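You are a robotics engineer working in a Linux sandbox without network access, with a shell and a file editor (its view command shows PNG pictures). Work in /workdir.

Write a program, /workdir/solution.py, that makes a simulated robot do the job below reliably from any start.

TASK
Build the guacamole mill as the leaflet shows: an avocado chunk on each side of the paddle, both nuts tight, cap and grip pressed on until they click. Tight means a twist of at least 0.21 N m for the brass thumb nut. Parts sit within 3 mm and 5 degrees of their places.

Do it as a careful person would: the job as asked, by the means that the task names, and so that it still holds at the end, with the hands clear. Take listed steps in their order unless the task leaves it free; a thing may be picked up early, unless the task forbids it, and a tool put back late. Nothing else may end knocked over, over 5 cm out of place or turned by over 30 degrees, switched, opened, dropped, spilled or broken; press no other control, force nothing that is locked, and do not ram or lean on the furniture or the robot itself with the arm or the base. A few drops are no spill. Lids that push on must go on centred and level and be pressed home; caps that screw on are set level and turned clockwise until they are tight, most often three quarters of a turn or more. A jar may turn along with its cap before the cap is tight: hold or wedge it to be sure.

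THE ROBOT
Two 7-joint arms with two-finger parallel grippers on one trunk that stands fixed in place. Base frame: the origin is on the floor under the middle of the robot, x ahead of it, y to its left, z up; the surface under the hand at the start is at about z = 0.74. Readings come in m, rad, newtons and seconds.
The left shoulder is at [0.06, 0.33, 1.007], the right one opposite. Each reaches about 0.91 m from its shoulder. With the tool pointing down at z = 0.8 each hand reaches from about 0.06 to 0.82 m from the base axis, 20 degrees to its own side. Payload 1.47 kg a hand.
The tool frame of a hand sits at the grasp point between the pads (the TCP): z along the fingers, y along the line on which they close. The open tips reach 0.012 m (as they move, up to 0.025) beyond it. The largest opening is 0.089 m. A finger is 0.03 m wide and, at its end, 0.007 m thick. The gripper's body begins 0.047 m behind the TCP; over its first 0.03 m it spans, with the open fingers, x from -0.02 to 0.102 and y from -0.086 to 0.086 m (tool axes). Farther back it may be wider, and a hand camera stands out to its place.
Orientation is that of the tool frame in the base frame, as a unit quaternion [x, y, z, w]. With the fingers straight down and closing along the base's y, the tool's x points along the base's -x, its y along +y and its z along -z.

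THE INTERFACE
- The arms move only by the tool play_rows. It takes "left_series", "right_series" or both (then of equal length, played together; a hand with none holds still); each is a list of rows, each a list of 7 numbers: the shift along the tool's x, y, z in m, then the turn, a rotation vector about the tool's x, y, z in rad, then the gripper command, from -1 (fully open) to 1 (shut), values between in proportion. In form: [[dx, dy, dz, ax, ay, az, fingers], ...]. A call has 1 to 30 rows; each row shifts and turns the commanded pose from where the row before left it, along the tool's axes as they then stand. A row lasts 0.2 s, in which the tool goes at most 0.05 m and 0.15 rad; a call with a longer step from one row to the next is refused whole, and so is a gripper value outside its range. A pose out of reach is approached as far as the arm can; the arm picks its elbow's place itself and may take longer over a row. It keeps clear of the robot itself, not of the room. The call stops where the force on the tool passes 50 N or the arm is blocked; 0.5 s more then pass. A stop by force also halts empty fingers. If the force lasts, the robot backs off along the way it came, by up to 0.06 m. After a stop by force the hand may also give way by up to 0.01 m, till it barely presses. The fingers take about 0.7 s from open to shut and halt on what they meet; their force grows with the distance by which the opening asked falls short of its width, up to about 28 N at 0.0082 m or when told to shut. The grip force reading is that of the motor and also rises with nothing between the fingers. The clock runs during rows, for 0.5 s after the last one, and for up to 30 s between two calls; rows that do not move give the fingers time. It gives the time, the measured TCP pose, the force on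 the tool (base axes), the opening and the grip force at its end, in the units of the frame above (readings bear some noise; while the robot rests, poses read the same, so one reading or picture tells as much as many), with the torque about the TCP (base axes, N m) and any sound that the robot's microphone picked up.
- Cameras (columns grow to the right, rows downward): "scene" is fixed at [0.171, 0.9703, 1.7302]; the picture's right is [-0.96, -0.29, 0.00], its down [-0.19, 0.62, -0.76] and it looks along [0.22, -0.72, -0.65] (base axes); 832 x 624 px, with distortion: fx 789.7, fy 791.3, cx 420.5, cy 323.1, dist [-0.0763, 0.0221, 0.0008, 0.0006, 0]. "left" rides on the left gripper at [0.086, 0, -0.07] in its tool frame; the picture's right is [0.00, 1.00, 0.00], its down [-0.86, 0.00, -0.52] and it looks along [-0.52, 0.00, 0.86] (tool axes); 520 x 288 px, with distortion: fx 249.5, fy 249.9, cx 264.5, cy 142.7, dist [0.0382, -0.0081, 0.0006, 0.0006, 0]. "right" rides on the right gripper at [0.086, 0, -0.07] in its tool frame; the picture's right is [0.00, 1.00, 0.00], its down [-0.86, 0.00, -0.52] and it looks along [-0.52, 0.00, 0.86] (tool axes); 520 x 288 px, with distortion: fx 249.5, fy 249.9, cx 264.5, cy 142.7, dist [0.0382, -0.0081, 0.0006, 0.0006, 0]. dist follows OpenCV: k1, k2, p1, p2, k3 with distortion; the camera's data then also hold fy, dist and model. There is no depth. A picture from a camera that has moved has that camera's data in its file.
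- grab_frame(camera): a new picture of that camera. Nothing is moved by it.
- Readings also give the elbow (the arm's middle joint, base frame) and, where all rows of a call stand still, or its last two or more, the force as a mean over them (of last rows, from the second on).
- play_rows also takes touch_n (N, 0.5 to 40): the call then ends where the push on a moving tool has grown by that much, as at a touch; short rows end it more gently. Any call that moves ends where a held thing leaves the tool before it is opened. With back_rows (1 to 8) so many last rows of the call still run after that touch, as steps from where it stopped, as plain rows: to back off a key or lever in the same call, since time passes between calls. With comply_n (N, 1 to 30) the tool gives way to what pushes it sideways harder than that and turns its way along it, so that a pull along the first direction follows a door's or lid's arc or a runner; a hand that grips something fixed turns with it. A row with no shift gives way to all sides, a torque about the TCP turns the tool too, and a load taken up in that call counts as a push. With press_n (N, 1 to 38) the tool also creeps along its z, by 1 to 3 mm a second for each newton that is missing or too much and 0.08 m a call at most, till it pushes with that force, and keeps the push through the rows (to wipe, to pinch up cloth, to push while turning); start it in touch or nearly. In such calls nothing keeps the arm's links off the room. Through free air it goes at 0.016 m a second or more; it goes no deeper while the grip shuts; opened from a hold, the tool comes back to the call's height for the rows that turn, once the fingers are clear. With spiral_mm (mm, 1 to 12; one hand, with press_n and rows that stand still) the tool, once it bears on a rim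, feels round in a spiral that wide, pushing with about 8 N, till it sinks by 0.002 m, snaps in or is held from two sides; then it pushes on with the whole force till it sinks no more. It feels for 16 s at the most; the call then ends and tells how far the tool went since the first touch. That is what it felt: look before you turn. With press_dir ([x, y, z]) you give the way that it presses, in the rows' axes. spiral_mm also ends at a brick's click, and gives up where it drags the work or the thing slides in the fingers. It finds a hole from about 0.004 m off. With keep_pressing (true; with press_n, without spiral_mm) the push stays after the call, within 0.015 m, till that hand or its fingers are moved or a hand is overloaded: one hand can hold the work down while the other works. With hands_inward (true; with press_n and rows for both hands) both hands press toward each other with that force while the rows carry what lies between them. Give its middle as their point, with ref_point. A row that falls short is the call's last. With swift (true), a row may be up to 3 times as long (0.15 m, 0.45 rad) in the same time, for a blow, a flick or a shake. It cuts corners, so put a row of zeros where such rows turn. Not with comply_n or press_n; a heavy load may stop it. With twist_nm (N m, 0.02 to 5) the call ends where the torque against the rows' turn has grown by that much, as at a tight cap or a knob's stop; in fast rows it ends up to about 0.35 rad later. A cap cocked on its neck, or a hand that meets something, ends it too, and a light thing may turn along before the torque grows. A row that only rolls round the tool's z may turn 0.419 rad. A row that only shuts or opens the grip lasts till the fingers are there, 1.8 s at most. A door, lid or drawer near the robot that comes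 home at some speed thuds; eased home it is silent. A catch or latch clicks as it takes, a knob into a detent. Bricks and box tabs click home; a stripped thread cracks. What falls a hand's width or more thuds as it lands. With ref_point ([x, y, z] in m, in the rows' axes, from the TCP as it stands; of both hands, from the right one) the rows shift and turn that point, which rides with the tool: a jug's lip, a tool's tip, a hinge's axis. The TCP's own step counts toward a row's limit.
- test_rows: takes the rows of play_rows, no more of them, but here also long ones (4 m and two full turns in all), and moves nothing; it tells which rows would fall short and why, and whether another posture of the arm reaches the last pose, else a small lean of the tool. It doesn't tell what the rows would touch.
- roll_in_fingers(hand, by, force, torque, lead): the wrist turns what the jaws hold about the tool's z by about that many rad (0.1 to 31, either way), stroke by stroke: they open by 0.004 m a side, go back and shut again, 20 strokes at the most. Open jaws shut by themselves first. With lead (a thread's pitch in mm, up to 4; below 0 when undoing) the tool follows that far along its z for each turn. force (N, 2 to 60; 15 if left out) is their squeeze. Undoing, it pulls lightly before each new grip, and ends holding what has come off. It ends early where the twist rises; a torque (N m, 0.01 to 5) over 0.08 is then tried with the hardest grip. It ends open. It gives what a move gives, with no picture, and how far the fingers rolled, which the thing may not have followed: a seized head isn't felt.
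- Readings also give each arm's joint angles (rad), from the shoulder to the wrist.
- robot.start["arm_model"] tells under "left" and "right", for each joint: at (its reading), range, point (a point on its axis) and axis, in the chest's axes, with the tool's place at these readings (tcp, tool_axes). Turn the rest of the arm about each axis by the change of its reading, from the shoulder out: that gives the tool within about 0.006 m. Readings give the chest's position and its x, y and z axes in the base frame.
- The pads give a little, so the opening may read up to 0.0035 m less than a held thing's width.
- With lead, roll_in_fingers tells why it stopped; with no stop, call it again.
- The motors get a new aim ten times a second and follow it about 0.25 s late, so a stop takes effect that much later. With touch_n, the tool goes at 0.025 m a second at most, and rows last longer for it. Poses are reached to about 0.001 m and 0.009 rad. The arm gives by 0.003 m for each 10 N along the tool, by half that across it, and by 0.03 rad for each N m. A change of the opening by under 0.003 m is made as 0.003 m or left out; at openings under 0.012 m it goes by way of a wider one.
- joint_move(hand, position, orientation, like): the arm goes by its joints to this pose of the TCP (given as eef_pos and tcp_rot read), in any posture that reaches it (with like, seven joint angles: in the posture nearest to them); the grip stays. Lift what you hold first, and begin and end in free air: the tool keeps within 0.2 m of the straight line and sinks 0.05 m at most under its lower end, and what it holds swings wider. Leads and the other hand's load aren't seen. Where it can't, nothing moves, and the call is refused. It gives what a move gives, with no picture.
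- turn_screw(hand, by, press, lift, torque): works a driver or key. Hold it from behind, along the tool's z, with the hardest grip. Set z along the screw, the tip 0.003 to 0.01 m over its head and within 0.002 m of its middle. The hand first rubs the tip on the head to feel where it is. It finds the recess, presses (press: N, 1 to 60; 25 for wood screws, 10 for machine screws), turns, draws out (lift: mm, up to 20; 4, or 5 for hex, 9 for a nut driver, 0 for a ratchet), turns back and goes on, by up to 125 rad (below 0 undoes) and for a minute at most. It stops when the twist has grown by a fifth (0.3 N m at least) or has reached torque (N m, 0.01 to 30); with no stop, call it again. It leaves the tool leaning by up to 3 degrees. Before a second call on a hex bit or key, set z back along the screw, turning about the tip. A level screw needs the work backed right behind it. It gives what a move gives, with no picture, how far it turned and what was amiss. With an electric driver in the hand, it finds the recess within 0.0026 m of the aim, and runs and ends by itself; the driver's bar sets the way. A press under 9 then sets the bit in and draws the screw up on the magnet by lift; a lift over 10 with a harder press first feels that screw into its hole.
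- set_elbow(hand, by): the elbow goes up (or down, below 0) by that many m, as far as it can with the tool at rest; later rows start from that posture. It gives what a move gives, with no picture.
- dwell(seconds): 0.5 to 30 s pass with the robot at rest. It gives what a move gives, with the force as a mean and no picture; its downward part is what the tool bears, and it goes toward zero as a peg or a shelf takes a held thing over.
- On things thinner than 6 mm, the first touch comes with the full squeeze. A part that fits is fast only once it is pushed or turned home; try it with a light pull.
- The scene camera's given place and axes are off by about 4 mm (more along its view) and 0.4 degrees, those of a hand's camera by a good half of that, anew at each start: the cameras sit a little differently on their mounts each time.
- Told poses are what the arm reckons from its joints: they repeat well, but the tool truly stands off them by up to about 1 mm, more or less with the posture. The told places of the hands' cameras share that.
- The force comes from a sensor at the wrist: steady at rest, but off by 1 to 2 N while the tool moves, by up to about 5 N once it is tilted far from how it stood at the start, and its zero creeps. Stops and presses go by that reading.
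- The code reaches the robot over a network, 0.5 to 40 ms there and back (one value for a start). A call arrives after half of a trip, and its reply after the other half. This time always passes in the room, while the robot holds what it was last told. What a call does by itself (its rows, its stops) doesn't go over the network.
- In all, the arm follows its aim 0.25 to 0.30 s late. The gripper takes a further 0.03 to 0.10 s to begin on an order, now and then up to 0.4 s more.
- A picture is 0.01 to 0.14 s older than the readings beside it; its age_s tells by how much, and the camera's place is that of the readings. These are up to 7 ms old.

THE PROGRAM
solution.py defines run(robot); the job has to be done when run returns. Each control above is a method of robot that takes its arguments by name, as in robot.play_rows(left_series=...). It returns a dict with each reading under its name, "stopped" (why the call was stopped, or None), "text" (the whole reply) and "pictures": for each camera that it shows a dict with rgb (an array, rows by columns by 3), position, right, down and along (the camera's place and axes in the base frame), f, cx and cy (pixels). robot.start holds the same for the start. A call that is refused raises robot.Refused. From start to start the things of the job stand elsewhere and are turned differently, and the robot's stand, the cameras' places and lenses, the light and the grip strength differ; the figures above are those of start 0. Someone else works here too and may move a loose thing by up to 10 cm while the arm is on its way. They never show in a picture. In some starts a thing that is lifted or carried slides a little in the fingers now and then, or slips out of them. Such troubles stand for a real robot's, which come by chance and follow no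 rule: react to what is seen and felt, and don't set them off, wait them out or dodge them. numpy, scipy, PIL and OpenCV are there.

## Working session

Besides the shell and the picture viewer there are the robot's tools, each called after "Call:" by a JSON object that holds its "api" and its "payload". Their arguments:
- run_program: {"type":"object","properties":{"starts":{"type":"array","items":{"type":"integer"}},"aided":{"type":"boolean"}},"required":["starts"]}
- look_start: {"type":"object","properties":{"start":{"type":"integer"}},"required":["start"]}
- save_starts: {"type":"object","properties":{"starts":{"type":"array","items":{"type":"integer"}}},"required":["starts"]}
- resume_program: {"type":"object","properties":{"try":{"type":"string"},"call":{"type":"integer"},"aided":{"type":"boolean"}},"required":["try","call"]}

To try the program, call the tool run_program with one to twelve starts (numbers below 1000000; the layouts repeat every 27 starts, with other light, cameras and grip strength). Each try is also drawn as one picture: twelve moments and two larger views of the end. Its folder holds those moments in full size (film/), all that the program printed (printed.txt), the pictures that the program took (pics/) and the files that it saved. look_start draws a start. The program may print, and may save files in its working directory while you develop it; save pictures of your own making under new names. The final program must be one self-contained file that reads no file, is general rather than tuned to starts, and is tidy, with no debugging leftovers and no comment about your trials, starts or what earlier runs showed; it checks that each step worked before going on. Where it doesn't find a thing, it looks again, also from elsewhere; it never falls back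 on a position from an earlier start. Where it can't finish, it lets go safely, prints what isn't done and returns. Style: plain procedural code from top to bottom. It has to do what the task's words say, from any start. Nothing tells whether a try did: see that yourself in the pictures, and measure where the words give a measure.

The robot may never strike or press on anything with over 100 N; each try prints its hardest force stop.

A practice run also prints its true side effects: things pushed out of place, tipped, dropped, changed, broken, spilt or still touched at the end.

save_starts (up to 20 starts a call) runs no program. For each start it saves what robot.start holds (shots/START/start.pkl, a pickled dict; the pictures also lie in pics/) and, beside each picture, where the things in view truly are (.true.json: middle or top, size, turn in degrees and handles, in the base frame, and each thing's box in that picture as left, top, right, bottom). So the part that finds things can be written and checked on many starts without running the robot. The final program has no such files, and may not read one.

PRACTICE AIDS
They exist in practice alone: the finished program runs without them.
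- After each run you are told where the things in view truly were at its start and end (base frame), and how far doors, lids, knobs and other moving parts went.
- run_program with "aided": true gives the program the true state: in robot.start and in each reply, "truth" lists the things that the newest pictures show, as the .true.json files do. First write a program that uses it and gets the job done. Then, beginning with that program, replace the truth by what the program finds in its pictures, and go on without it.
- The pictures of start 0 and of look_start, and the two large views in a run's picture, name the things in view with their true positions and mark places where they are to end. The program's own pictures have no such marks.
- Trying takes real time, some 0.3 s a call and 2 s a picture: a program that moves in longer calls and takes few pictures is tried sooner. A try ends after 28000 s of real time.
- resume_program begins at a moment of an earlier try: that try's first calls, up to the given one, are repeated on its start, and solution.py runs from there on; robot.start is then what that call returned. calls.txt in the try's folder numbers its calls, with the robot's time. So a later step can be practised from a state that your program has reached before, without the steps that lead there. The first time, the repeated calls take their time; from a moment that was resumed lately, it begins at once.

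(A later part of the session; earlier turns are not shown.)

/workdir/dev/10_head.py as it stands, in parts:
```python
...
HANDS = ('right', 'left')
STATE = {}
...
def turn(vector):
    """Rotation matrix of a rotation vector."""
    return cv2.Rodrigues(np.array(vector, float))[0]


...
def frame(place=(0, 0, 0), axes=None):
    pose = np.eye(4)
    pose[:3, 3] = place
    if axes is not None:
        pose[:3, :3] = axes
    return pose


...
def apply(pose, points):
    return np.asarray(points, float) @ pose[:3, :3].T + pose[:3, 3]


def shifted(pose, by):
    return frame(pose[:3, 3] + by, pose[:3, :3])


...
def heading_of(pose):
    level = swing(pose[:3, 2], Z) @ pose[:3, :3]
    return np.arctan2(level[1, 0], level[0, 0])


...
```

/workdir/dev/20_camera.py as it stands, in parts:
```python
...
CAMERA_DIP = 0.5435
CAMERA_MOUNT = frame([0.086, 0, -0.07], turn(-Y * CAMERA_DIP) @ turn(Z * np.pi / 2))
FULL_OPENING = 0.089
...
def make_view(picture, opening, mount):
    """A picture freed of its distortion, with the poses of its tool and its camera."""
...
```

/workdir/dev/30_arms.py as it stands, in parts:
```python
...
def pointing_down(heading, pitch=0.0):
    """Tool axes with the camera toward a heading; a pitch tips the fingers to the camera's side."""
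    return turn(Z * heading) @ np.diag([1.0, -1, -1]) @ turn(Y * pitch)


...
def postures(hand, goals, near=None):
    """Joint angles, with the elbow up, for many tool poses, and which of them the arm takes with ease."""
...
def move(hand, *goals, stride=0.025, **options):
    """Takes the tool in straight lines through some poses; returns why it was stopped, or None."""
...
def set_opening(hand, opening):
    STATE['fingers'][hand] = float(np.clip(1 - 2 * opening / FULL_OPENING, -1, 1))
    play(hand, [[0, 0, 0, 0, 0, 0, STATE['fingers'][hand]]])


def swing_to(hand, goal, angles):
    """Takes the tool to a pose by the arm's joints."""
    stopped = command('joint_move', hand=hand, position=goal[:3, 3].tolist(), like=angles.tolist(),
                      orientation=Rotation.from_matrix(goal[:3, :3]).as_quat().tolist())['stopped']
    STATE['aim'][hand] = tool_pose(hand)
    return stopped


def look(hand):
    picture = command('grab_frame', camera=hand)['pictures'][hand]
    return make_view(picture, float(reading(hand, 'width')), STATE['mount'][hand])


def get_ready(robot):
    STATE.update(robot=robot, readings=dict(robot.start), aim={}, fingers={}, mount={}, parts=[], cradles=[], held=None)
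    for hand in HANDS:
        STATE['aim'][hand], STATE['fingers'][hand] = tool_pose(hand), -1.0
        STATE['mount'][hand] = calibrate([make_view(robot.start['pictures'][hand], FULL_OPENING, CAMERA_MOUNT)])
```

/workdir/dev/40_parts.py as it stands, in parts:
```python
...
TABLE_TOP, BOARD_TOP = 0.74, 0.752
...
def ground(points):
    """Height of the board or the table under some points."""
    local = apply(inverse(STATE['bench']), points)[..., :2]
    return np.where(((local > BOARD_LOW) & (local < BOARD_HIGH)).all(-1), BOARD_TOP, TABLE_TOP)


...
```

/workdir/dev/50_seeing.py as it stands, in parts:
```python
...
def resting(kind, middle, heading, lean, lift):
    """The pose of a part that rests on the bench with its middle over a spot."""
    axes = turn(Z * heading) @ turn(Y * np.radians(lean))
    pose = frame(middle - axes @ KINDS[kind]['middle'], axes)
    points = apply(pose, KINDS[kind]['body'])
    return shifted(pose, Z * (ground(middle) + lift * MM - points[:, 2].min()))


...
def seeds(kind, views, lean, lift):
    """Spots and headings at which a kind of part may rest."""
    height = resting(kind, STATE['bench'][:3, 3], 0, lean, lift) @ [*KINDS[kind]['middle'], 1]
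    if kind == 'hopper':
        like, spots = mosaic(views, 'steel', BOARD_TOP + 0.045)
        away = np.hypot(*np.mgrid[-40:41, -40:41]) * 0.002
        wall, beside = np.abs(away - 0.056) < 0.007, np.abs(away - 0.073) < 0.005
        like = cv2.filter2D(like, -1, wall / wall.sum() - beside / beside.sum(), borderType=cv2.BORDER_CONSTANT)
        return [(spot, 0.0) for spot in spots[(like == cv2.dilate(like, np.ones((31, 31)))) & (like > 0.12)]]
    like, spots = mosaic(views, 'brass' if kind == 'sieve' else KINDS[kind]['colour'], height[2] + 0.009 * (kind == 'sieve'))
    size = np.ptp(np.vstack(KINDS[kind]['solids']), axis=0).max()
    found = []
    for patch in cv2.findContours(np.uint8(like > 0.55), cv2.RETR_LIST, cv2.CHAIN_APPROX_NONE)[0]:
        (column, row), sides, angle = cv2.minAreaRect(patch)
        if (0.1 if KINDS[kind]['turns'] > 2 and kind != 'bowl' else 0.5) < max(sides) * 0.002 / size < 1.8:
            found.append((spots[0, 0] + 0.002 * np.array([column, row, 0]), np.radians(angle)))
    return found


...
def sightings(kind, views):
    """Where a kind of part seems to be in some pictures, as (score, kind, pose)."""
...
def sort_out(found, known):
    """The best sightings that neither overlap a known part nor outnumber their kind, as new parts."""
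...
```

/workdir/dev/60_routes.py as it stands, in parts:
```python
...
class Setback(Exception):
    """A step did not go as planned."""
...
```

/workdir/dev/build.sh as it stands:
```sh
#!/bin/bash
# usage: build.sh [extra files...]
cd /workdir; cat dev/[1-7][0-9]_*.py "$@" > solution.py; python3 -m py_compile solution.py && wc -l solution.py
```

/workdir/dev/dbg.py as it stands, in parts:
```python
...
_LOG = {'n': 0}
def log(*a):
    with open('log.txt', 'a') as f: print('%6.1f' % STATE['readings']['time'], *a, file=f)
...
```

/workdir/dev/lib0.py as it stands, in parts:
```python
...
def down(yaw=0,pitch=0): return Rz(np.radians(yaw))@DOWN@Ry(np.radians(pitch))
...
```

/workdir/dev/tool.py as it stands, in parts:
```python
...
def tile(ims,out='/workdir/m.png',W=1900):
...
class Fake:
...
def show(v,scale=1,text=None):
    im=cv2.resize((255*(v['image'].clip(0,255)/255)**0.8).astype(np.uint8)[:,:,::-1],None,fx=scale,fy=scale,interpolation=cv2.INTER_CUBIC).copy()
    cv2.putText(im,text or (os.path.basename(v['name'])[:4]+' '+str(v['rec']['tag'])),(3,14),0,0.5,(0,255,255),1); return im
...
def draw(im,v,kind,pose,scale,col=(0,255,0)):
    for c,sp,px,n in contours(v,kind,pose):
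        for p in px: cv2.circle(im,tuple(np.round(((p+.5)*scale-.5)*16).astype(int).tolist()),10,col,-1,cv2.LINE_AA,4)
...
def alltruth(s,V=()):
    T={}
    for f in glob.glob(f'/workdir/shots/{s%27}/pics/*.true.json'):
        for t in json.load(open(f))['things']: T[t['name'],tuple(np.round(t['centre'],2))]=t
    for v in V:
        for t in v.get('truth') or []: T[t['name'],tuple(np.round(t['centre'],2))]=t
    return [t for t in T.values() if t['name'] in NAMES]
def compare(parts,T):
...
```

View /workdir/m.png

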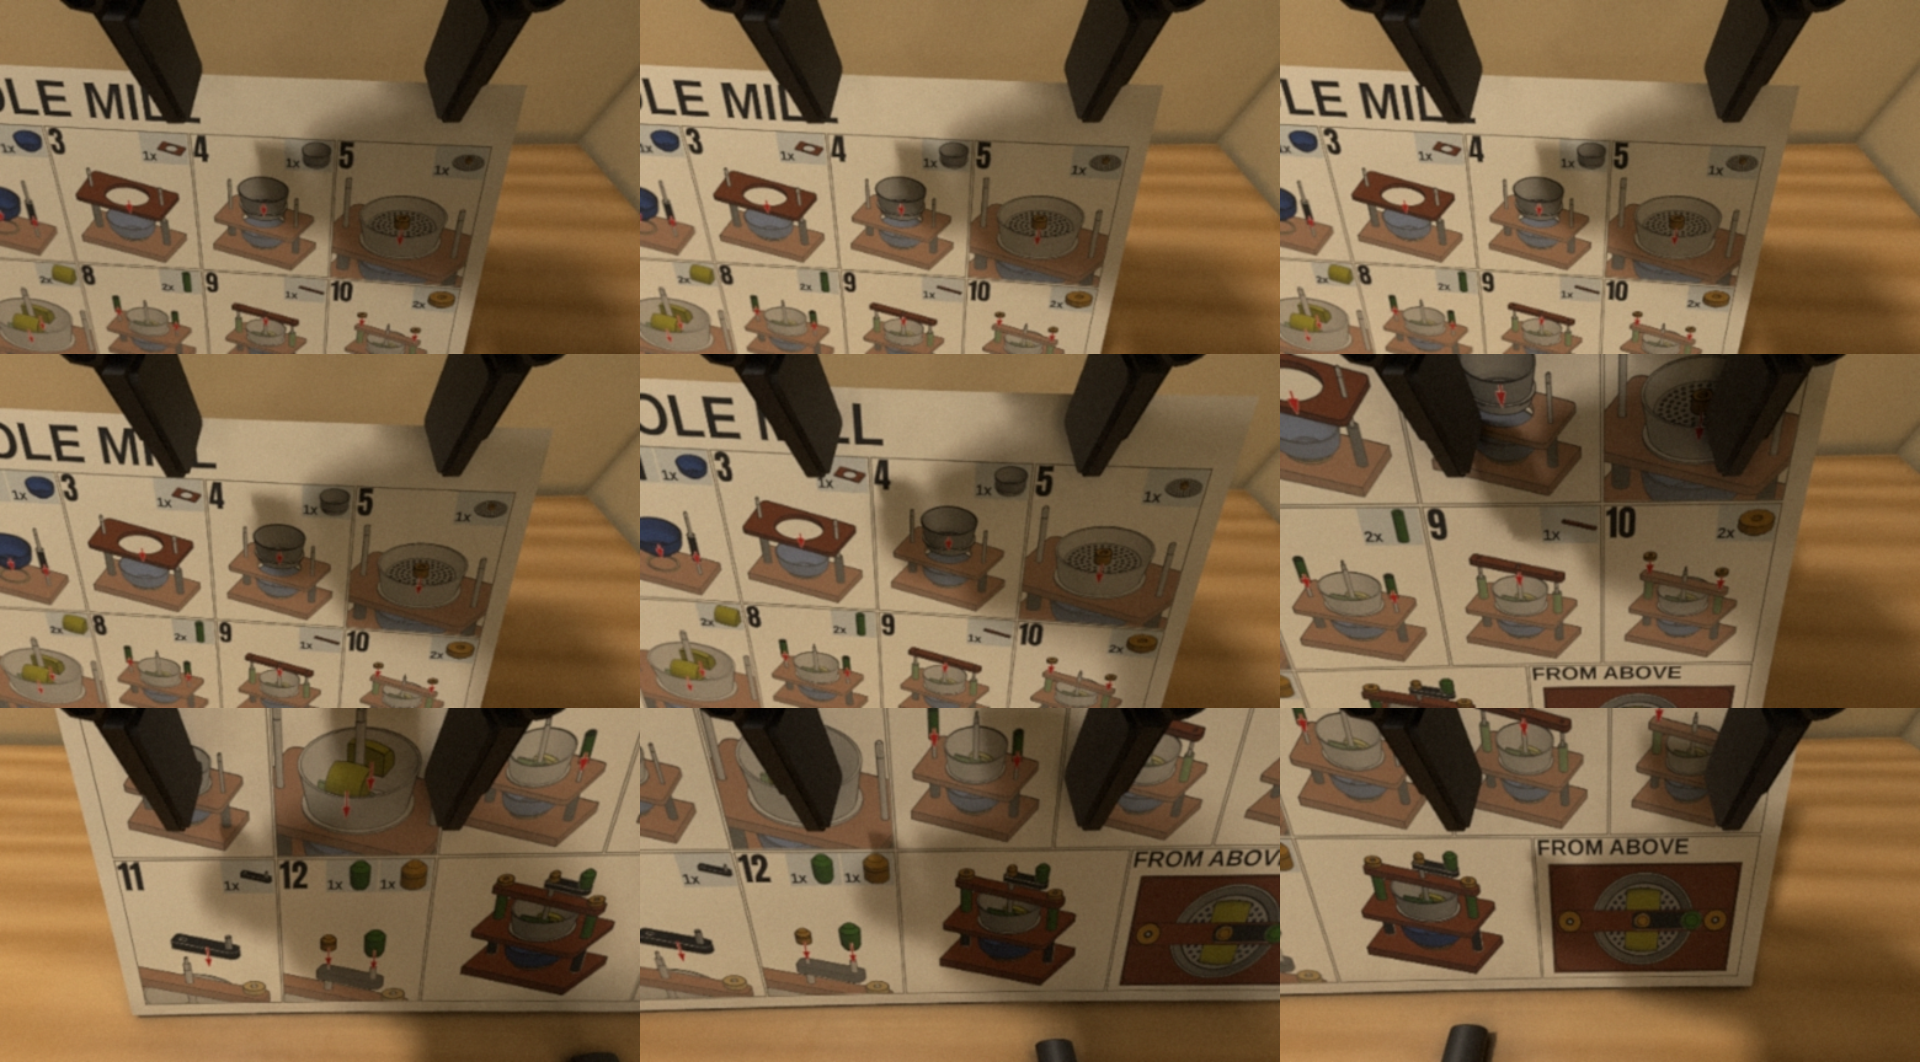

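```bash
cd /workdir; python3 - <<'E'
import re
p='dev/40_parts.py'; s=open(p).read()
s=s.replace('''    """Height of the board or the table under some points."""
    local''','''    """Height of the board or the table under some points."""
    if 'bench' not in STATE:
        return np.full(np.shape(points)[:-1], BOARD_TOP)
    local''')
open(p,'w').write(s+'\n')
p='dev/50_seeing.py'; s=open(p).read()
s=s.replace("height = resting(kind, STATE['bench'][:3, 3], 0, lean, lift)","height = resting(kind, STATE.get('bench', frame())[:3, 3], 0, lean, lift)")
open(p,'w').write(s+'\n')
E
cat > dev/62_survey.py <<'E'


# ---------------------------------------------------------------- looking over the bench

# Places for the camera over the bench, in the axes of the mill's base: hand, x, y and heading.
LOOKOUTS = (('right', -0.04, -0.2, -1.57), ('right', -0.19, -0.37, -1.57), ('right', 0.02, -0.4, -1.2),
            ('right', -0.2, -0.06, -1.57), ('left', -0.2, 0.36, 1.57), ('left', -0.06, 0.2, 1.57))


def overhead(place, heading):
    """The tool's pose with its camera at a place and looking straight down."""
    axes = pointing_down(heading, CAMERA_DIP)
    return frame(place - axes @ CAMERA_MOUNT[:3, 3], axes)


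def swing_high(hand, goal):
    """Takes the tool to a pose well above the bench; returns whether it got there."""
    angles, good = postures(hand, [goal])
    return good[0] and not swing_to(hand, goal, angles[0])


def find_base():
    """Raises and parks the hands, finds the mill's base and returns the pictures taken."""
    robot = STATE['robot']
    views = [make_view(robot.start['pictures'][hand], FULL_OPENING, STATE['mount'][hand]) for hand in HANDS]
    for hand in HANDS:
        if STATE['aim'][hand][2, 3] < 1.07:
            move(hand, shifted(STATE['aim'][hand], Z * (1.08 - STATE['aim'][hand][2, 3])))
    swing_high('left', PARKED['left'])
    for place in ([0.5, -0.08, 1.22], [0.45, -0.25, 1.22], [0.45, 0.08, 1.22]):
        if swing_high('right', overhead(place, -np.pi / 2)):
            views.append(look('right'))
        for part in sort_out(sightings('base', views) + sightings('deck', views), []):
            if part['kind'] == 'base' and part['score'] > 0.5:
                part.update(pose=part['pose'] @ frame(axes=turn(Z * np.pi * (part['pose'][0, 0] < 0))), placed=True)
                STATE['parts'], STATE['bench'] = [part], part['pose']
                return views
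    raise Setback('the base of the mill is not to be seen')
E
cat > dev/e3.py <<'E'


def run(robot):
    get_ready(robot)
    V = find_base()
    log('base', STATE['bench'][:3, 3], np.degrees(heading_of(STATE['bench'])), STATE['parts'][0]['score'])
    for hand, x, y, heading in LOOKOUTS:
        if hand == 'left' and y > 0.3:
            swing_high('right', PARKED['right'])
        _LOG['tag'] = '%s %.2f %.2f' % (hand, x, y)
        if swing_high(hand, overhead(apply(STATE['bench'], [x, y, 0.385]), heading)):
            if hand == 'left' and y > 0.3: look(hand)
            if STATE['fingers'][hand] < 0: set_opening(hand, 0)
            look(hand)
        else:
            log('unreachable', hand, x, y)
E
cat > /tmp/t.py <<'E'
exec(open('/workdir/dev/tool.py').read())
get_ready(Fake(0))
for bx,by in ((0.459,-0.153),(0.465,0.05),(0.655,-0.1),(0.615,-0.15),(0.615,0.0)):
    for hand,x,y,hd in LOOKOUTS:
        q,ok=postures(hand,[overhead(np.array([bx+x,by+y,0.752+0.385]),hd)]); print(bx,by,hand,x,y,ok,q[0].round(2))
for place in ([0.5, -0.08, 1.22], [0.45, -0.25, 1.22], [0.45, 0.08, 1.22]): print(postures('right',[overhead(np.array(place),-1.57)]))
for h in HANDS: print(postures(h,[PARKED[h]]))
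E
python3 /tmp/t.py; dev/build.sh dev/dbg.py dev/e3.py
```

```text
0.459 -0.153 right -0.04 -0.2 [ True] [ 0.37 -0.3   0.    2.21 -0.51  1.46  2.05]
0.459 -0.153 right -0.19 -0.37 [ True] [-0.17 -0.98  0.    2.7  -0.55  1.36  1.5 ]
0.459 -0.153 right 0.02 -0.4 [ True] [-0.26 -0.34  0.    2.34 -0.57  0.89  1.24]
0.459 -0.153 right -0.2 -0.06 [ True] [ 0.97 -0.43  0.    2.28 -0.3   1.75  2.55]
0.459 -0.153 left -0.2 0.36 [ True] [ 0.98 -0.41  0.    2.26 -0.3   1.75  2.56]
0.459 -0.153 left -0.06 0.2 [ True] [ 0.93  0.32  0.    1.46 -0.32  1.81  2.5 ]
0.465 0.05 right -0.04 -0.2 [ True] [ 0.76  0.1   0.    1.76 -0.39  1.67  2.37]
0.465 0.05 right -0.19 -0.37 [ True] [ 0.7  -0.69  0.    2.47 -0.41  1.71  2.28]
0.465 0.05 right 0.02 -0.4 [ True] [ 0.31 -0.29  0.    2.23 -0.58  1.22  1.72]
0.465 0.05 right -0.2 -0.06 [ True] [ 1.18  0.2   0.    1.61 -0.21  1.84  2.75]
0.465 0.05 left -0.2 0.36 [ True] [ 0.41 -0.92  0.    2.62 -0.5   1.67  1.99]
0.465 0.05 left -0.06 0.2 [ True] [ 0.62 -0.17  0.    2.07 -0.44  1.58  2.26]
0.655 -0.1 right -0.04 -0.2 [ True] [ 0.34  0.4   0.    1.38 -0.51  1.56  1.97]
0.655 -0.1 right -0.19 -0.37 [ True] [ 0.03 -0.23  0.    2.17 -0.57  1.27  1.79]
0.655 -0.1 right 0.02 -0.4 [ True] [-0.06  0.29  0.    1.61 -0.57  1.07  1.37]
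0.655 -0.1 right -0.2 -0.06 [ True] [ 0.71  0.15  0.    1.69 -0.41  1.66  2.32]
0.655 -0.1 left -0.2 0.36 [ True] [ 0.53 -0.05  0.    1.95 -0.46  1.55  2.19]
0.655 -0.1 left -0.06 0.2 [False] [ 0.66  0.88  0.    0.59 -0.46  1.98  2.11]
0.615 -0.15 right -0.04 -0.2 [ True] [ 0.27  0.2   0.    1.66 -0.53  1.45  1.95]
0.615 -0.15 right -0.19 -0.37 [ True] [-0.11 -0.37  0.    2.31 -0.58  1.2   1.68]
0.615 -0.15 right 0.02 -0.4 [ True] [-0.17  0.17  0.    1.78 -0.57  0.97  1.3 ]
0.615 -0.15 right -0.2 -0.06 [ True] [ 0.68 -0.06  0.    1.95 -0.41  1.61  2.31]
0.615 -0.15 left -0.2 0.36 [ True] [ 0.68 -0.06  0.    1.95 -0.41  1.61  2.31]
0.615 -0.15 left -0.06 0.2 [False] [ 0.76  0.95  0.    0.46 -0.45  2.08  2.18]
0.615 0.0 right -0.04 -0.2 [ True] [ 0.53  0.43  0.    1.33 -0.47  1.67  2.12]
0.615 0.0 right -0.19 -0.37 [ True] [ 0.32 -0.3   0.    2.21 -0.52  1.44  2.01]
0.615 0.0 right 0.02 -0.4 [ True] [ 0.13  0.16  0.    1.76 -0.58  1.15  1.55]
0.615 0.0 right -0.2 -0.06 [ True] [ 0.9   0.32  0.    1.46 -0.34  1.79  2.46]
0.615 0.0 left -0.2 0.36 [ True] [ 0.35 -0.32  0.    2.23 -0.51  1.46  2.04]
0.615 0.0 left -0.06 0.2 [ True] [ 0.54  0.36  0.    1.43 -0.46  1.65  2.14]
(array([[ 0.7825,  0.5958,  0.    ,  0.8181, -0.4356,  2.0869,  2.2043]]), array([ True]))
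(array([[ 0.5757, -0.0443,  0.    ,  1.7081, -0.4589,  1.7726,  2.1201]]), array([ True]))
(array([[ 1.0057,  0.9925,  0.    ,  0.1896, -0.367 ,  2.3592,  2.3786]]), array([False]))
(array([[-0.0992, -0.8761,  0.    ,  2.222 ,  0.0001,  1.7956, -0.0991]]), array([ True]))
(array([[-0.8552, -0.5451,  0.    ,  2.0436, -0.0001,  1.6431, -0.0552]]), array([ True]))
878 solution.py
```

```bash
cd /workdir; python3 - <<'E'
p='dev/62_survey.py'; s=open(p).read()
s=s.replace("""(('right', -0.04, -0.2, -1.57), ('right', -0.19, -0.37, -1.57), ('right', 0.02, -0.4, -1.2),
            ('right', -0.2, -0.06, -1.57), ('left', -0.2, 0.36, 1.57), ('left', -0.06, 0.2, 1.57))""",
"""(('right', -0.19, 0.0, 1.57), ('right', -0.03, -0.16, 1.57), ('right', -0.19, -0.33, 0.0),
            ('right', 0.03, -0.4, -1.57), ('left', -0.18, 0.38, 1.57), ('left', -0.07, 0.2, -1.57))""")
s=s.replace("overhead(place, -np.pi / 2)","overhead(place, np.pi / 2)")
open(p,'w').write(s)
E
sed -i 's/overhead(np.array(place),-1.57)/overhead(np.array(place),1.57)/' /tmp/t.py; python3 /tmp/t.py | grep -v "True\] " ; dev/build.sh dev/dbg.py dev/e3.py
```

```text
0.465 0.05 right -0.19 -0.33 [False] [ 0.76 -1.68  0.    2.91 -0.36  1.5   0.71]
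(array([[ 0.2133, -0.103 ,  0.    ,  1.8415,  0.5494,  1.3167, -1.4745]]), array([ True]))
(array([[-0.2143, -0.2645,  0.    ,  1.9637,  0.5299,  1.5698, -1.8193]]), array([ True]))
(array([[ 0.5972, -0.0531,  0.    ,  1.8232,  0.5006,  1.0985, -1.1424]]), array([ True]))
(array([[-0.0992, -0.8761,  0.    ,  2.222 ,  0.0001,  1.7956, -0.0991]]), array([ True]))
(array([[-0.8552, -0.5451,  0.    ,  2.0436, -0.0001,  1.6431, -0.0552]]), array([ True]))
878 solution.py
```

Call:
{"api": "run_program", "payload": {"starts": [27,28,30,31,32,38,41,45], "aided": true}}

```text
start 27: the program ran to its end; ended at 35 s after 20 calls; force stops 0; side effects: none; picture: runs/011_start27/film.png
truly, at the start (base frame, m): mill base middle [0.613, -0.152, 0.852], turned -90.0 degrees; little blue bowl middle [0.638, -0.372, 0.78], turned -90.0 degrees; long spacer middle [0.766, -0.459, 0.749], turned -95.0 degrees; short spacer middle [0.767, -0.59, 0.749], turned 89.0 degrees; long spacer middle [0.401, -0.397, 0.789], turned -180.0 degrees; short spacer middle [0.634, -0.502, 0.782], turned 100.0 degrees; hopper deck middle [0.632, 0.138, 0.767], turned -90.0 degrees; steel hopper middle [0.444, 0.269, 0.785], turned -15.0 degrees; sieve disc middle [0.41, 0.043, 0.761], turned 150.0 degrees; mashing paddle middle [0.529, -0.497, 0.816], turned -90.0 degrees; peeled avocado chunk middle [0.52, -0.352, 0.766], turned -90.0 degrees; peeled avocado chunk middle [0.45, -0.352, 0.766], turned -90.0 degrees; bearing bridge middle [0.493, -0.152, 0.768], turned -90.0 degrees; black crank middle [0.427, -0.083, 0.777], turned -90.0 degrees; brass thumb nut middle [0.637, -0.591, 0.752], turned -41.0 degrees; brass thumb nut middle [0.471, -0.555, 0.759],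 turned 18.0 degrees
truly, at the end (base frame, m): mill base middle [0.613, -0.152, 0.852], turned -90.0 degrees; little blue bowl middle [0.638, -0.372, 0.78], turned -90.0 degrees; long spacer middle [0.766, -0.459, 0.749], turned -95.0 degrees; short spacer middle [0.767, -0.59, 0.749], turned 89.0 degrees; long spacer middle [0.401, -0.397, 0.789], turned -180.0 degrees; short spacer middle [0.634, -0.502, 0.782], turned 100.0 degrees; hopper deck middle [0.632, 0.138, 0.767], turned -90.0 degrees; steel hopper middle [0.444, 0.269, 0.785], turned -15.0 degrees; sieve disc middle [0.41, 0.043, 0.761], turned 150.0 degrees; mashing paddle middle [0.529, -0.497, 0.816], turned -90.0 degrees; peeled avocado chunk middle [0.52, -0.352, 0.766], turned -90.0 degrees; peeled avocado chunk middle [0.45, -0.352, 0.766], turned -90.0 degrees; bearing bridge middle [0.493, -0.152, 0.768], turned -90.0 degrees; black crank middle [0.427, -0.083, 0.777], turned -90.0 degrees; brass thumb nut middle [0.637, -0.591, 0.752], turned -41.0 degrees; brass thumb nut middle [0.471, -0.555, 0.759], turned 18.0 degrees

start 28: the program ran to its end; ended at 31 s after 20 calls; force stops 0; side effects: none; picture: runs/011_start28/film.png
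truly, at the start (base frame, m): mill base middle [0.564, -0.042, 0.852], turned -91.0 degrees; little blue bowl middle [0.586, -0.262, 0.78], turned -91.0 degrees; long spacer middle [0.652, -0.375, 0.789], turned 166.0 degrees; short spacer middle [0.38, -0.291, 0.782], turned -165.0 degrees; long spacer middle [0.439, -0.461, 0.789], turned -133.0 degrees; short spacer middle [0.481, -0.309, 0.782], turned -48.0 degrees; hopper deck middle [0.587, 0.248, 0.767], turned -91.0 degrees; steel hopper middle [0.418, 0.31, 0.785], turned -91.0 degrees; sieve disc middle [0.416, 0.165, 0.761], turned -91.0 degrees; mashing paddle middle [0.474, -0.386, 0.816], turned -91.0 degrees; peeled avocado chunk middle [0.468, -0.241, 0.766], turned -91.0 degrees; peeled avocado chunk middle [0.398, -0.24, 0.766], turned -91.0 degrees; bearing bridge middle [0.444, -0.04, 0.768], turned -91.0 degrees; black crank middle [0.38, 0.029, 0.777], turned -91.0 degrees; brass thumb nut middle [0.558, -0.404, 0.759], turned -177.0 degrees; brass shaft cap middle [0.343, -0.034, 0.761], turned 102.0 degrees
truly, at the end (base frame, m): mill base middle [0.564, -0.042, 0.852], turned -91.0 degrees; little blue bowl middle [0.586, -0.262, 0.78], turned -91.0 degrees; long spacer middle [0.652, -0.375, 0.789], turned 166.0 degrees; short spacer middle [0.38, -0.291, 0.782], turned -165.0 degrees; long spacer middle [0.439, -0.461, 0.789], turned -133.0 degrees; short spacer middle [0.481, -0.309, 0.782], turned -48.0 degrees; hopper deck middle [0.587, 0.248, 0.767], turned -91.0 degrees; steel hopper middle [0.418, 0.31, 0.785], turned -91.0 degrees; sieve disc middle [0.416, 0.165, 0.761], turned -91.0 degrees; mashing paddle middle [0.474, -0.386, 0.816], turned -91.0 degrees; peeled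 avocado chunk middle [0.468, -0.241, 0.766], turned -91.0 degrees; bearing bridge middle [0.444, -0.04, 0.768], turned -91.0 degrees; black crank middle [0.38, 0.029, 0.777], turned -91.0 degrees; brass thumb nut middle [0.326, -0.333, 0.752], turned 25.0 degrees; brass thumb nut middle [0.558, -0.404, 0.759], turned -177.0 degrees; brass shaft cap middle [0.343, -0.034, 0.761], turned 102.0 degrees

start 30: the program ran to its end; ended at 31 s after 20 calls; force stops 0; side effects: none; picture: runs/011_start30/film.png
truly, at the start (base frame, m): mill base middle [0.565, -0.05, 0.852], turned -90.0 degrees; little blue bowl middle [0.699, -0.348, 0.774], turned -82.0 degrees; long spacer middle [0.681, -0.235, 0.777], turned 132.0 degrees; short spacer middle [0.466, -0.468, 0.782], turned -174.0 degrees; long spacer middle [0.397, -0.519, 0.749], turned -1.0 degrees; short spacer middle [0.609, -0.528, 0.749], turned -176.0 degrees; hopper deck middle [0.585, 0.24, 0.767], turned -90.0 degrees; steel hopper middle [0.426, 0.369, 0.785], turned -5.0 degrees; sieve disc middle [0.373, 0.156, 0.761], turned 152.0 degrees; mashing paddle middle [0.48, -0.395, 0.816], turned -90.0 degrees; peeled avocado chunk middle [0.472, -0.25, 0.766], turned -90.0 degrees; peeled avocado chunk middle [0.402, -0.25, 0.766], turned -90.0 degrees; bearing bridge middle [0.445, -0.05, 0.768], turned -90.0 degrees; black crank middle [0.38, 0.019, 0.777], turned -90.0 degrees; brass thumb nut middle [0.343, -0.45, 0.759], turned 127.0 degrees; brass thumb nut middle [0.382, -0.333, 0.759], turned -168.0 degrees
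truly, at the end (base frame, m): mill base middle [0.565, -0.05, 0.852], turned -90.0 degrees; little blue bowl middle [0.699, -0.348, 0.774], turned -82.0 degrees; long spacer middle [0.681, -0.235, 0.777], turned 132.0 degrees; short spacer middle [0.609, -0.528, 0.749], turned -176.0 degrees; hopper deck middle [0.585, 0.24, 0.767], turned -90.0 degrees; steel hopper middle [0.426, 0.369, 0.785], turned -5.0 degrees; sieve disc middle [0.373, 0.156, 0.761], turned 152.0 degrees; mashing paddle middle [0.48, -0.395, 0.816], turned -90.0 degrees; peeled avocado chunk middle [0.472, -0.25, 0.766], turned -90.0 degrees; peeled avocado chunk middle [0.402, -0.25, 0.766], turned -90.0 degrees; bearing bridge middle [0.445, -0.05, 0.768], turned -90.0 degrees; black crank middle [0.38, 0.019, 0.777], turned -90.0 degrees; brass thumb nut middle [0.343, -0.45, 0.759], turned 127.0 degrees; brass thumb nut middle [0.382, -0.333, 0.759], turned -168.0 degrees; brass shaft cap middle [0.347, -0.065, 0.761], turned -33.0 degrees; green crank grip middle [0.407, -0.153, 0.764], turned -15.0 degrees

start 31: the program ran to its end; ended at 30 s after 19 calls; force stops 0; side effects: none; picture: runs/011_start31/film.png
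truly, at the start (base frame, m): mill base middle [0.465, 0.0, 0.852], turned -90.0 degrees; little blue bowl middle [0.499, -0.225, 0.78], turned 171.0 degrees; long spacer middle [0.608, -0.086, 0.755], turned 77.0 degrees; short spacer middle [0.562, -0.345, 0.782], turned -66.0 degrees; long spacer middle [0.315, -0.42, 0.789], turned 37.0 degrees; short spacer middle [0.517, -0.473, 0.749], turned -177.0 degrees; hopper deck middle [0.485, 0.29, 0.767], turned -90.0 degrees; steel hopper middle [0.282, 0.384, 0.785], turned 52.0 degrees; sieve disc middle [0.282, 0.202, 0.761], turned -104.0 degrees; mashing paddle middle [0.38, -0.345, 0.816], turned -90.0 degrees; peeled avocado chunk middle [0.372, -0.2, 0.766], turned -90.0 degrees; peeled avocado chunk middle [0.302, -0.2, 0.766], turned -90.0 degrees; bearing bridge middle [0.345, 0.0, 0.768], turned -90.0 degrees; black crank middle [0.28, 0.069, 0.777], turned -90.0 degrees; brass thumb nut middle [0.444, -0.405, 0.759], turned -118.0 degrees; brass shaft cap middle [0.296, -0.135, 0.761], turned 82.0 degrees
truly, at the end (base frame, m): mill base middle [0.465, 0.0, 0.852], turned -90.0 degrees; little blue bowl middle [0.499, -0.225, 0.78], turned 171.0 degrees; long spacer middle [0.608, -0.086, 0.755], turned 77.0 degrees; short spacer middle [0.562, -0.345, 0.782], turned -66.0 degrees; long spacer middle [0.315, -0.42, 0.789], turned 37.0 degrees; short spacer middle [0.517, -0.473, 0.749], turned -177.0 degrees; hopper deck middle [0.485, 0.29, 0.767], turned -90.0 degrees; steel hopper middle [0.282, 0.384, 0.785], turned 52.0 degrees; sieve disc middle [0.282, 0.202, 0.761], turned -104.0 degrees; mashing paddle middle [0.38, -0.345, 0.816], turned -90.0 degrees; peeled avocado chunk middle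 [0.372, -0.2, 0.766], turned -90.0 degrees; peeled avocado chunk middle [0.302, -0.2, 0.766], turned -90.0 degrees; bearing bridge middle [0.345, 0.0, 0.768], turned -90.0 degrees; black crank middle [0.28, 0.069, 0.777], turned -90.0 degrees; brass thumb nut middle [0.253, -0.279, 0.759], turned -150.0 degrees; brass thumb nut middle [0.444, -0.405, 0.759], turned -118.0 degrees

start 32: the program ran to its end; ended at 32 s after 19 calls; force stops 0; side effects: none; picture: runs/011_start32/film.png
truly, at the start (base frame, m): mill base middle [0.465, -0.05, 0.852], turned -90.0 degrees; little blue bowl middle [0.49, -0.27, 0.78], turned -90.0 degrees; long spacer middle [0.58, -0.362, 0.777], turned -94.0 degrees; short spacer middle [0.415, -0.47, 0.782], turned -26.0 degrees; long spacer middle [0.338, -0.321, 0.789], turned 77.0 degrees; short spacer middle [0.247, -0.24, 0.782], turned -133.0 degrees; hopper deck middle [0.485, 0.24, 0.767], turned -90.0 degrees; steel hopper middle [0.284, 0.344, 0.785], turned 158.0 degrees; sieve disc middle [0.315, 0.155, 0.761], turned -90.0 degrees; mashing paddle middle [0.38, -0.395, 0.816], turned -90.0 degrees; peeled avocado chunk middle [0.372, -0.25, 0.766], turned -90.0 degrees; peeled avocado chunk middle [0.302, -0.25, 0.766], turned -90.0 degrees; bearing bridge middle [0.345, -0.05, 0.768], turned -90.0 degrees; black crank middle [0.28, 0.019, 0.777], turned -90.0 degrees; brass thumb nut middle [0.426, -0.406, 0.759], turned -110.0 degrees; brass thumb nut middle [0.269, -0.491, 0.75], turned -100.0 degrees
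truly, at the end (base frame, m): mill base middle [0.465, -0.05, 0.852], turned -90.0 degrees; short spacer middle [0.415, -0.47, 0.782], turned -26.0 degrees; long spacer middle [0.338, -0.321, 0.789], turned 77.0 degrees; short spacer middle [0.247, -0.24, 0.782], turned -133.0 degrees; hopper deck middle [0.485, 0.24, 0.767], turned -90.0 degrees; steel hopper middle [0.284, 0.344, 0.785], turned 158.0 degrees; sieve disc middle [0.315, 0.155, 0.761], turned -90.0 degrees; mashing paddle middle [0.38, -0.395, 0.816], turned -90.0 degrees; peeled avocado chunk middle [0.302, -0.25, 0.766], turned -90.0 degrees; bearing bridge middle [0.345, -0.05, 0.768], turned -90.0 degrees; black crank middle [0.28, 0.019, 0.777], turned -90.0 degrees; brass thumb nut middle [0.269, -0.491, 0.75], turned -100.0 degrees; brass shaft cap middle [0.215, -0.096, 0.749], turned 91.0 degrees; green crank grip middle [0.297, -0.189, 0.765], turned 49.0 degrees; long bamboo board middle [0.405, -0.05, 0.754], turned -90.0 degrees; mill leaflet middle [0.728, 0.003, 0.873], turned -102.0 degrees

start 38: the program ran to its end; ended at 32 s after 20 calls; force stops 0; side effects: none; picture: runs/011_start38/film.png
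truly, at the start (base frame, m): mill base middle [0.508, -0.06, 0.852], turned -90.0 degrees; little blue bowl middle [0.532, -0.28, 0.78], turned -90.0 degrees; long spacer middle [0.562, -0.39, 0.789], turned -90.0 degrees; short spacer middle [0.369, -0.316, 0.782], turned 116.0 degrees; long spacer middle [0.285, -0.364, 0.789], turned 60.0 degrees; short spacer middle [0.591, -0.489, 0.782], turned -24.0 degrees; hopper deck middle [0.528, 0.23, 0.767], turned -90.0 degrees; steel hopper middle [0.317, 0.379, 0.781], turned 97.0 degrees; sieve disc middle [0.342, 0.172, 0.761], turned -77.0 degrees; mashing paddle middle [0.422, -0.405, 0.816], turned -90.0 degrees; peeled avocado chunk middle [0.414, -0.26, 0.766], turned -90.0 degrees; peeled avocado chunk middle [0.344, -0.259, 0.766], turned -90.0 degrees; bearing bridge middle [0.388, -0.059, 0.768], turned -90.0 degrees; black crank middle [0.323, 0.01, 0.777], turned -90.0 degrees; brass thumb nut middle [0.475, -0.487, 0.759], turned 145.0 degrees; brass thumb nut middle [0.619, -0.41, 0.754], turned 65.0 degrees
truly, at the end (base frame, m): mill base middle [0.508, -0.06, 0.852], turned -90.0 degrees; little blue bowl middle [0.532, -0.28, 0.78], turned -90.0 degrees; long spacer middle [0.285, -0.364, 0.789], turned 60.0 degrees; hopper deck middle [0.528, 0.23, 0.767], turned -90.0 degrees; steel hopper middle [0.317, 0.379, 0.781], turned 97.0 degrees; sieve disc middle [0.342, 0.172, 0.761], turned -77.0 degrees; peeled avocado chunk middle [0.344, -0.259, 0.766], turned -90.0 degrees; bearing bridge middle [0.388, -0.059, 0.768], turned -90.0 degrees; black crank middle [0.323, 0.01, 0.777], turned -90.0 degrees; brass thumb nut middle [0.475, -0.487, 0.759], turned 145.0 degrees; brass shaft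 cap middle [0.289, -0.088, 0.761], turned 67.0 degrees; green crank grip middle [0.289, -0.186, 0.765], turned 23.0 degrees; long bamboo board middle [0.448, -0.06, 0.754], turned -90.0 degrees; mill leaflet middle [0.772, -0.002, 0.873], turned -96.0 degrees

start 41: the program ran to its end; ended at 36 s after 21 calls; force stops 0; side effects: none; picture: runs/011_start41/film.png
truly, at the start (base frame, m): mill base middle [0.515, -0.1, 0.852], turned -90.0 degrees; little blue bowl middle [0.569, -0.298, 0.78], turned -88.0 degrees; long spacer middle [0.611, -0.406, 0.789], turned -79.0 degrees; short spacer middle [0.574, -0.521, 0.782], turned -28.0 degrees; long spacer middle [0.672, -0.449, 0.749], turned 90.0 degrees; short spacer middle [0.399, -0.525, 0.782], turned -21.0 degrees; hopper deck middle [0.535, 0.19, 0.767], turned -90.0 degrees; steel hopper middle [0.34, 0.278, 0.785], turned -106.0 degrees; sieve disc middle [0.31, 0.098, 0.761], turned -26.0 degrees; mashing paddle middle [0.43, -0.445, 0.816], turned -90.0 degrees; peeled avocado chunk middle [0.422, -0.3, 0.766], turned -90.0 degrees; peeled avocado chunk middle [0.352, -0.3, 0.766], turned -90.0 degrees; bearing bridge middle [0.395, -0.1, 0.768], turned -90.0 degrees; black crank middle [0.33, -0.031, 0.777], turned -90.0 degrees; brass thumb nut middle [0.305, -0.445, 0.759], turned -15.0 degrees; brass thumb nut middle [0.481, -0.544, 0.754], turned -175.0 degrees
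truly, at the end (base frame, m): mill base middle [0.515, -0.1, 0.852], turned -90.0 degrees; little blue bowl middle [0.569, -0.298, 0.78], turned -88.0 degrees; long spacer middle [0.611, -0.406, 0.789], turned -79.0 degrees; short spacer middle [0.574, -0.521, 0.782], turned -28.0 degrees; long spacer middle [0.672, -0.449, 0.749], turned 90.0 degrees; short spacer middle [0.399, -0.525, 0.782], turned -21.0 degrees; hopper deck middle [0.535, 0.19, 0.767], turned -90.0 degrees; steel hopper middle [0.34, 0.278, 0.785], turned -106.0 degrees; sieve disc middle [0.31, 0.098, 0.761], turned -26.0 degrees; mashing paddle middle [0.43, -0.445, 0.816], turned -90.0 degrees; peeled avocado chunk middle [0.422, -0.3, 0.766], turned -90.0 degrees; peeled avocado chunk middle [0.352, -0.3, 0.766], turned -90.0 degrees; bearing bridge middle [0.395, -0.1, 0.768], turned -90.0 degrees; black crank middle [0.33, -0.031, 0.777], turned -90.0 degrees; brass thumb nut middle [0.305, -0.445, 0.759], turned -15.0 degrees; brass thumb nut middle [0.481, -0.544, 0.754], turned -175.0 degrees

start 45: the program ran to its end; ended at 33 s after 21 calls; force stops 0; side effects: none; picture: runs/011_start45/film.png
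truly, at the start (base frame, m): mill base middle [0.655, -0.1, 0.852], turned -90.0 degrees; little blue bowl middle [0.682, -0.32, 0.78], turned -90.0 degrees; long spacer middle [0.806, -0.417, 0.749], turned 90.0 degrees; short spacer middle [0.595, -0.565, 0.749], turned -175.0 degrees; long spacer middle [0.804, -0.449, 0.749], turned -96.0 degrees; short spacer middle [0.74, -0.529, 0.782], turned -84.0 degrees; hopper deck middle [0.674, 0.19, 0.767], turned -90.0 degrees; steel hopper middle [0.522, 0.269, 0.785], turned 3.0 degrees; sieve disc middle [0.504, 0.104, 0.761], turned -90.0 degrees; mashing paddle middle [0.573, -0.446, 0.816], turned -90.0 degrees; peeled avocado chunk middle [0.563, -0.301, 0.766], turned -90.0 degrees; peeled avocado chunk middle [0.493, -0.301, 0.766], turned -90.0 degrees; bearing bridge middle [0.535, -0.101, 0.768], turned -90.0 degrees; black crank middle [0.47, -0.032, 0.777], turned -90.0 degrees; brass thumb nut middle [0.498, -0.42, 0.759], turned 90.0 degrees; brass thumb nut middle [0.482, -0.51, 0.759], turned 149.0 degrees
truly, at the end (base frame, m): mill base middle [0.655, -0.1, 0.852], turned -90.0 degrees; hopper deck middle [0.674, 0.19, 0.767], turned -90.0 degrees; steel hopper middle [0.522, 0.269, 0.785], turned 3.0 degrees; sieve disc middle [0.504, 0.104, 0.761], turned -90.0 degrees; peeled avocado chunk middle [0.563, -0.301, 0.766], turned -90.0 degrees; peeled avocado chunk middle [0.493, -0.301, 0.766], turned -90.0 degrees; bearing bridge middle [0.535, -0.101, 0.768], turned -90.0 degrees; black crank middle [0.47, -0.032, 0.777], turned -90.0 degrees; brass thumb nut middle [0.498, -0.42, 0.759], turned 90.0 degrees; brass shaft cap middle [0.49, -0.225, 0.761], turned -25.0 degrees; green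 crank grip middle [0.445, -0.18, 0.764], turned 21.0 degrees; long bamboo board middle [0.595, -0.1, 0.754], turned -90.0 degrees; mill leaflet middle [0.919, 0.001, 0.873], turned -90.0 degrees
```

```bash
cd /workdir; for s in 27 28 30 31 32 38 41 45; do grep -E "base|unreach" runs/011_start$s/log.txt; done; cat > /tmp/t.py <<'E'
exec(open('/workdir/dev/tool.py').read())
ims=[]
for s in (32,41):
    ims+=[show(v,0.9) for v in views(f'011_start{s}')]
tile(ims)
E
python3 /tmp/t.py
```

```text
  10.2 base [ 0.6125 -0.1495  0.7519] 0.18423278990444672 0.8636098444853273
   7.7 base [ 0.5651 -0.0404  0.7521] -1.0101990797161693 0.8094868720506723
   6.9 base [ 0.5652 -0.0499  0.752 ] -0.07072431912136441 0.8382739615572403
   7.0 base [0.4673 0.0022 0.7521] 0.04394858067997841 0.8692869086836703
  12.1 unreachable right -0.19 -0.33
   7.9 base [ 0.4644 -0.0486  0.7521] 0.31898694326389476 0.8597280555412068
  13.6 unreachable right -0.19 -0.33
   6.8 base [ 0.5077 -0.0595  0.752 ] 0.1466034971726088 0.8349388547960571
  11.0 base [ 0.5157 -0.0979  0.7522] 0.11690819446023928 0.7773714996840091
   7.9 base [ 0.6563 -0.0991  0.7521] 0.2528308815375679 0.8833710329514384
```

View /workdir/m.png

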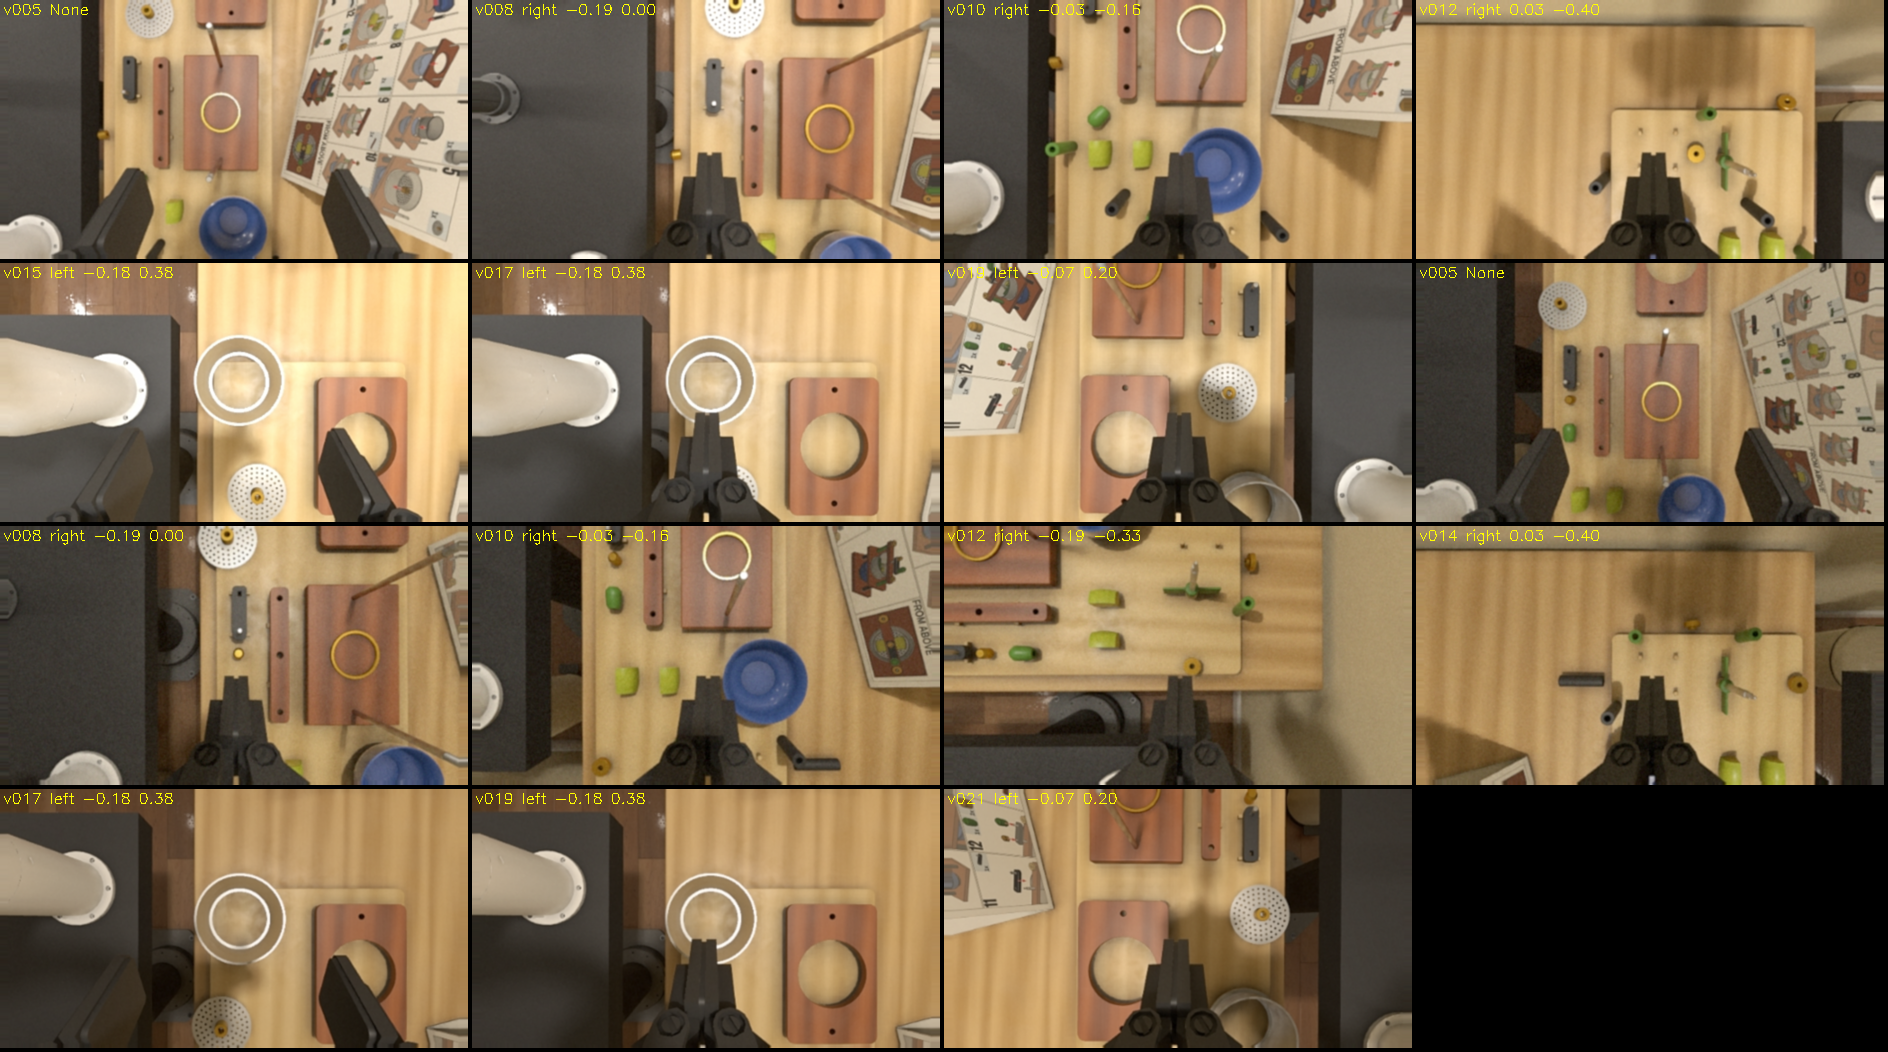

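```bash
cd /workdir; cat >> dev/tool.py <<'E'
def setup(run,s):
    STATE.pop('bench',None); get_ready(Fake(s%27)); V=views(run)
    for v in V: v['truth']=v['rec']['truth']
    p=[p for p in sort_out(sightings('base',V[:2])+sightings('deck',V[:2]),[]) if p['kind']=='base'][0]
    p.update(pose=p['pose'] @ frame(axes=turn(Z * np.pi * (p['pose'][0, 0] < 0))), placed=True)
    STATE['parts'],STATE['bench']=[p],p['pose']
    for v in V: v.pop('clear',None)
    return V
def overlay(V,parts,scale=1.2):
    ims=[]
    for v in V:
        im=show(v,scale)
        for p in parts: draw(im,v,p['kind'],p['pose'],scale)
        ims.append(im)
    return ims
E
cat > /tmp/t.py <<'E'
exec(open('/workdir/dev/tool.py').read())
import time
for s in (27,28,30,31,32,38,41,45):
    V=setup(f'011_start{s}',s); t=time.time()
    f=[x for k in KINDS if k not in('base','leaflet') for x in sightings(k,V)]
    P=STATE['parts']+sort_out(f,STATE['parts'])
    print(s,'%.1fs'%(time.time()-t),compare(P,alltruth(s,V)))
E
python3 /tmp/t.py
```

```text
27 5.0s  ?grip(0.81,[ 0.433 -0.199  0.765],L90) nut(0.71 e[1 0 6] L47/50) paddle(0.36 e[0 9 0] L0/0) short spacer(0.33 e[-9  2 21] L0/90) bowl(0.32 e[13 -6  0] L0/0) MISSING hopper
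28 4.9s  ?grip(0.80,[ 0.364 -0.164  0.765],L89) nut(0.72 e[0 1 2] L65/52) MISSING hopper
30 6.0s  long spacer(0.91 e[ 0  0 -6] L90/90) ?grip(0.89,[ 0.408 -0.153  0.765],L91) nut(0.84 e[ 0  1 -3] L17/0) MISSING hopper
31 4.8s  ?grip(0.88,[ 0.259 -0.065  0.765],L89) long spacer(0.73 e[ 2 -1 -5] L88/85) MISSING hopper
32 4.5s  ?grip(0.85,[ 0.296 -0.189  0.765],L90) nut(0.77 e[-1 -3 -3] L0/30) ?cap(0.68,[ 0.216 -0.094  0.749],L90) MISSING hopper
38 5.0s  ?grip(0.86,[ 0.291 -0.186  0.768],L92) nut(0.81 e[ 4 -1 -3] L14/0) cap(0.81 e[ 1 -2  0] L91/0) short spacer(0.72 e[  6  -2 -12] L0/0) nut(0.64 e[ 4 -1  2] L68/65) long spacer(0.36 e[313 390 -39] L89/0) MISSING hopper MISSING paddle
41 5.1s  ?grip(0.83,[ 0.327 -0.165  0.765],L90) bowl(0.62 e[ 2 -4  0] L0/0) paddle(0.38 e[-2 10  0] L0/0) MISSING hopper
45 4.8s  crank(0.76 e[-2  1 -9] L0/0) bowl(0.41 e[ 5 -3  0] L0/0) long spacer(0.37 e[-404  838    1] L90/90) MISSING hopper MISSING long spacer
```

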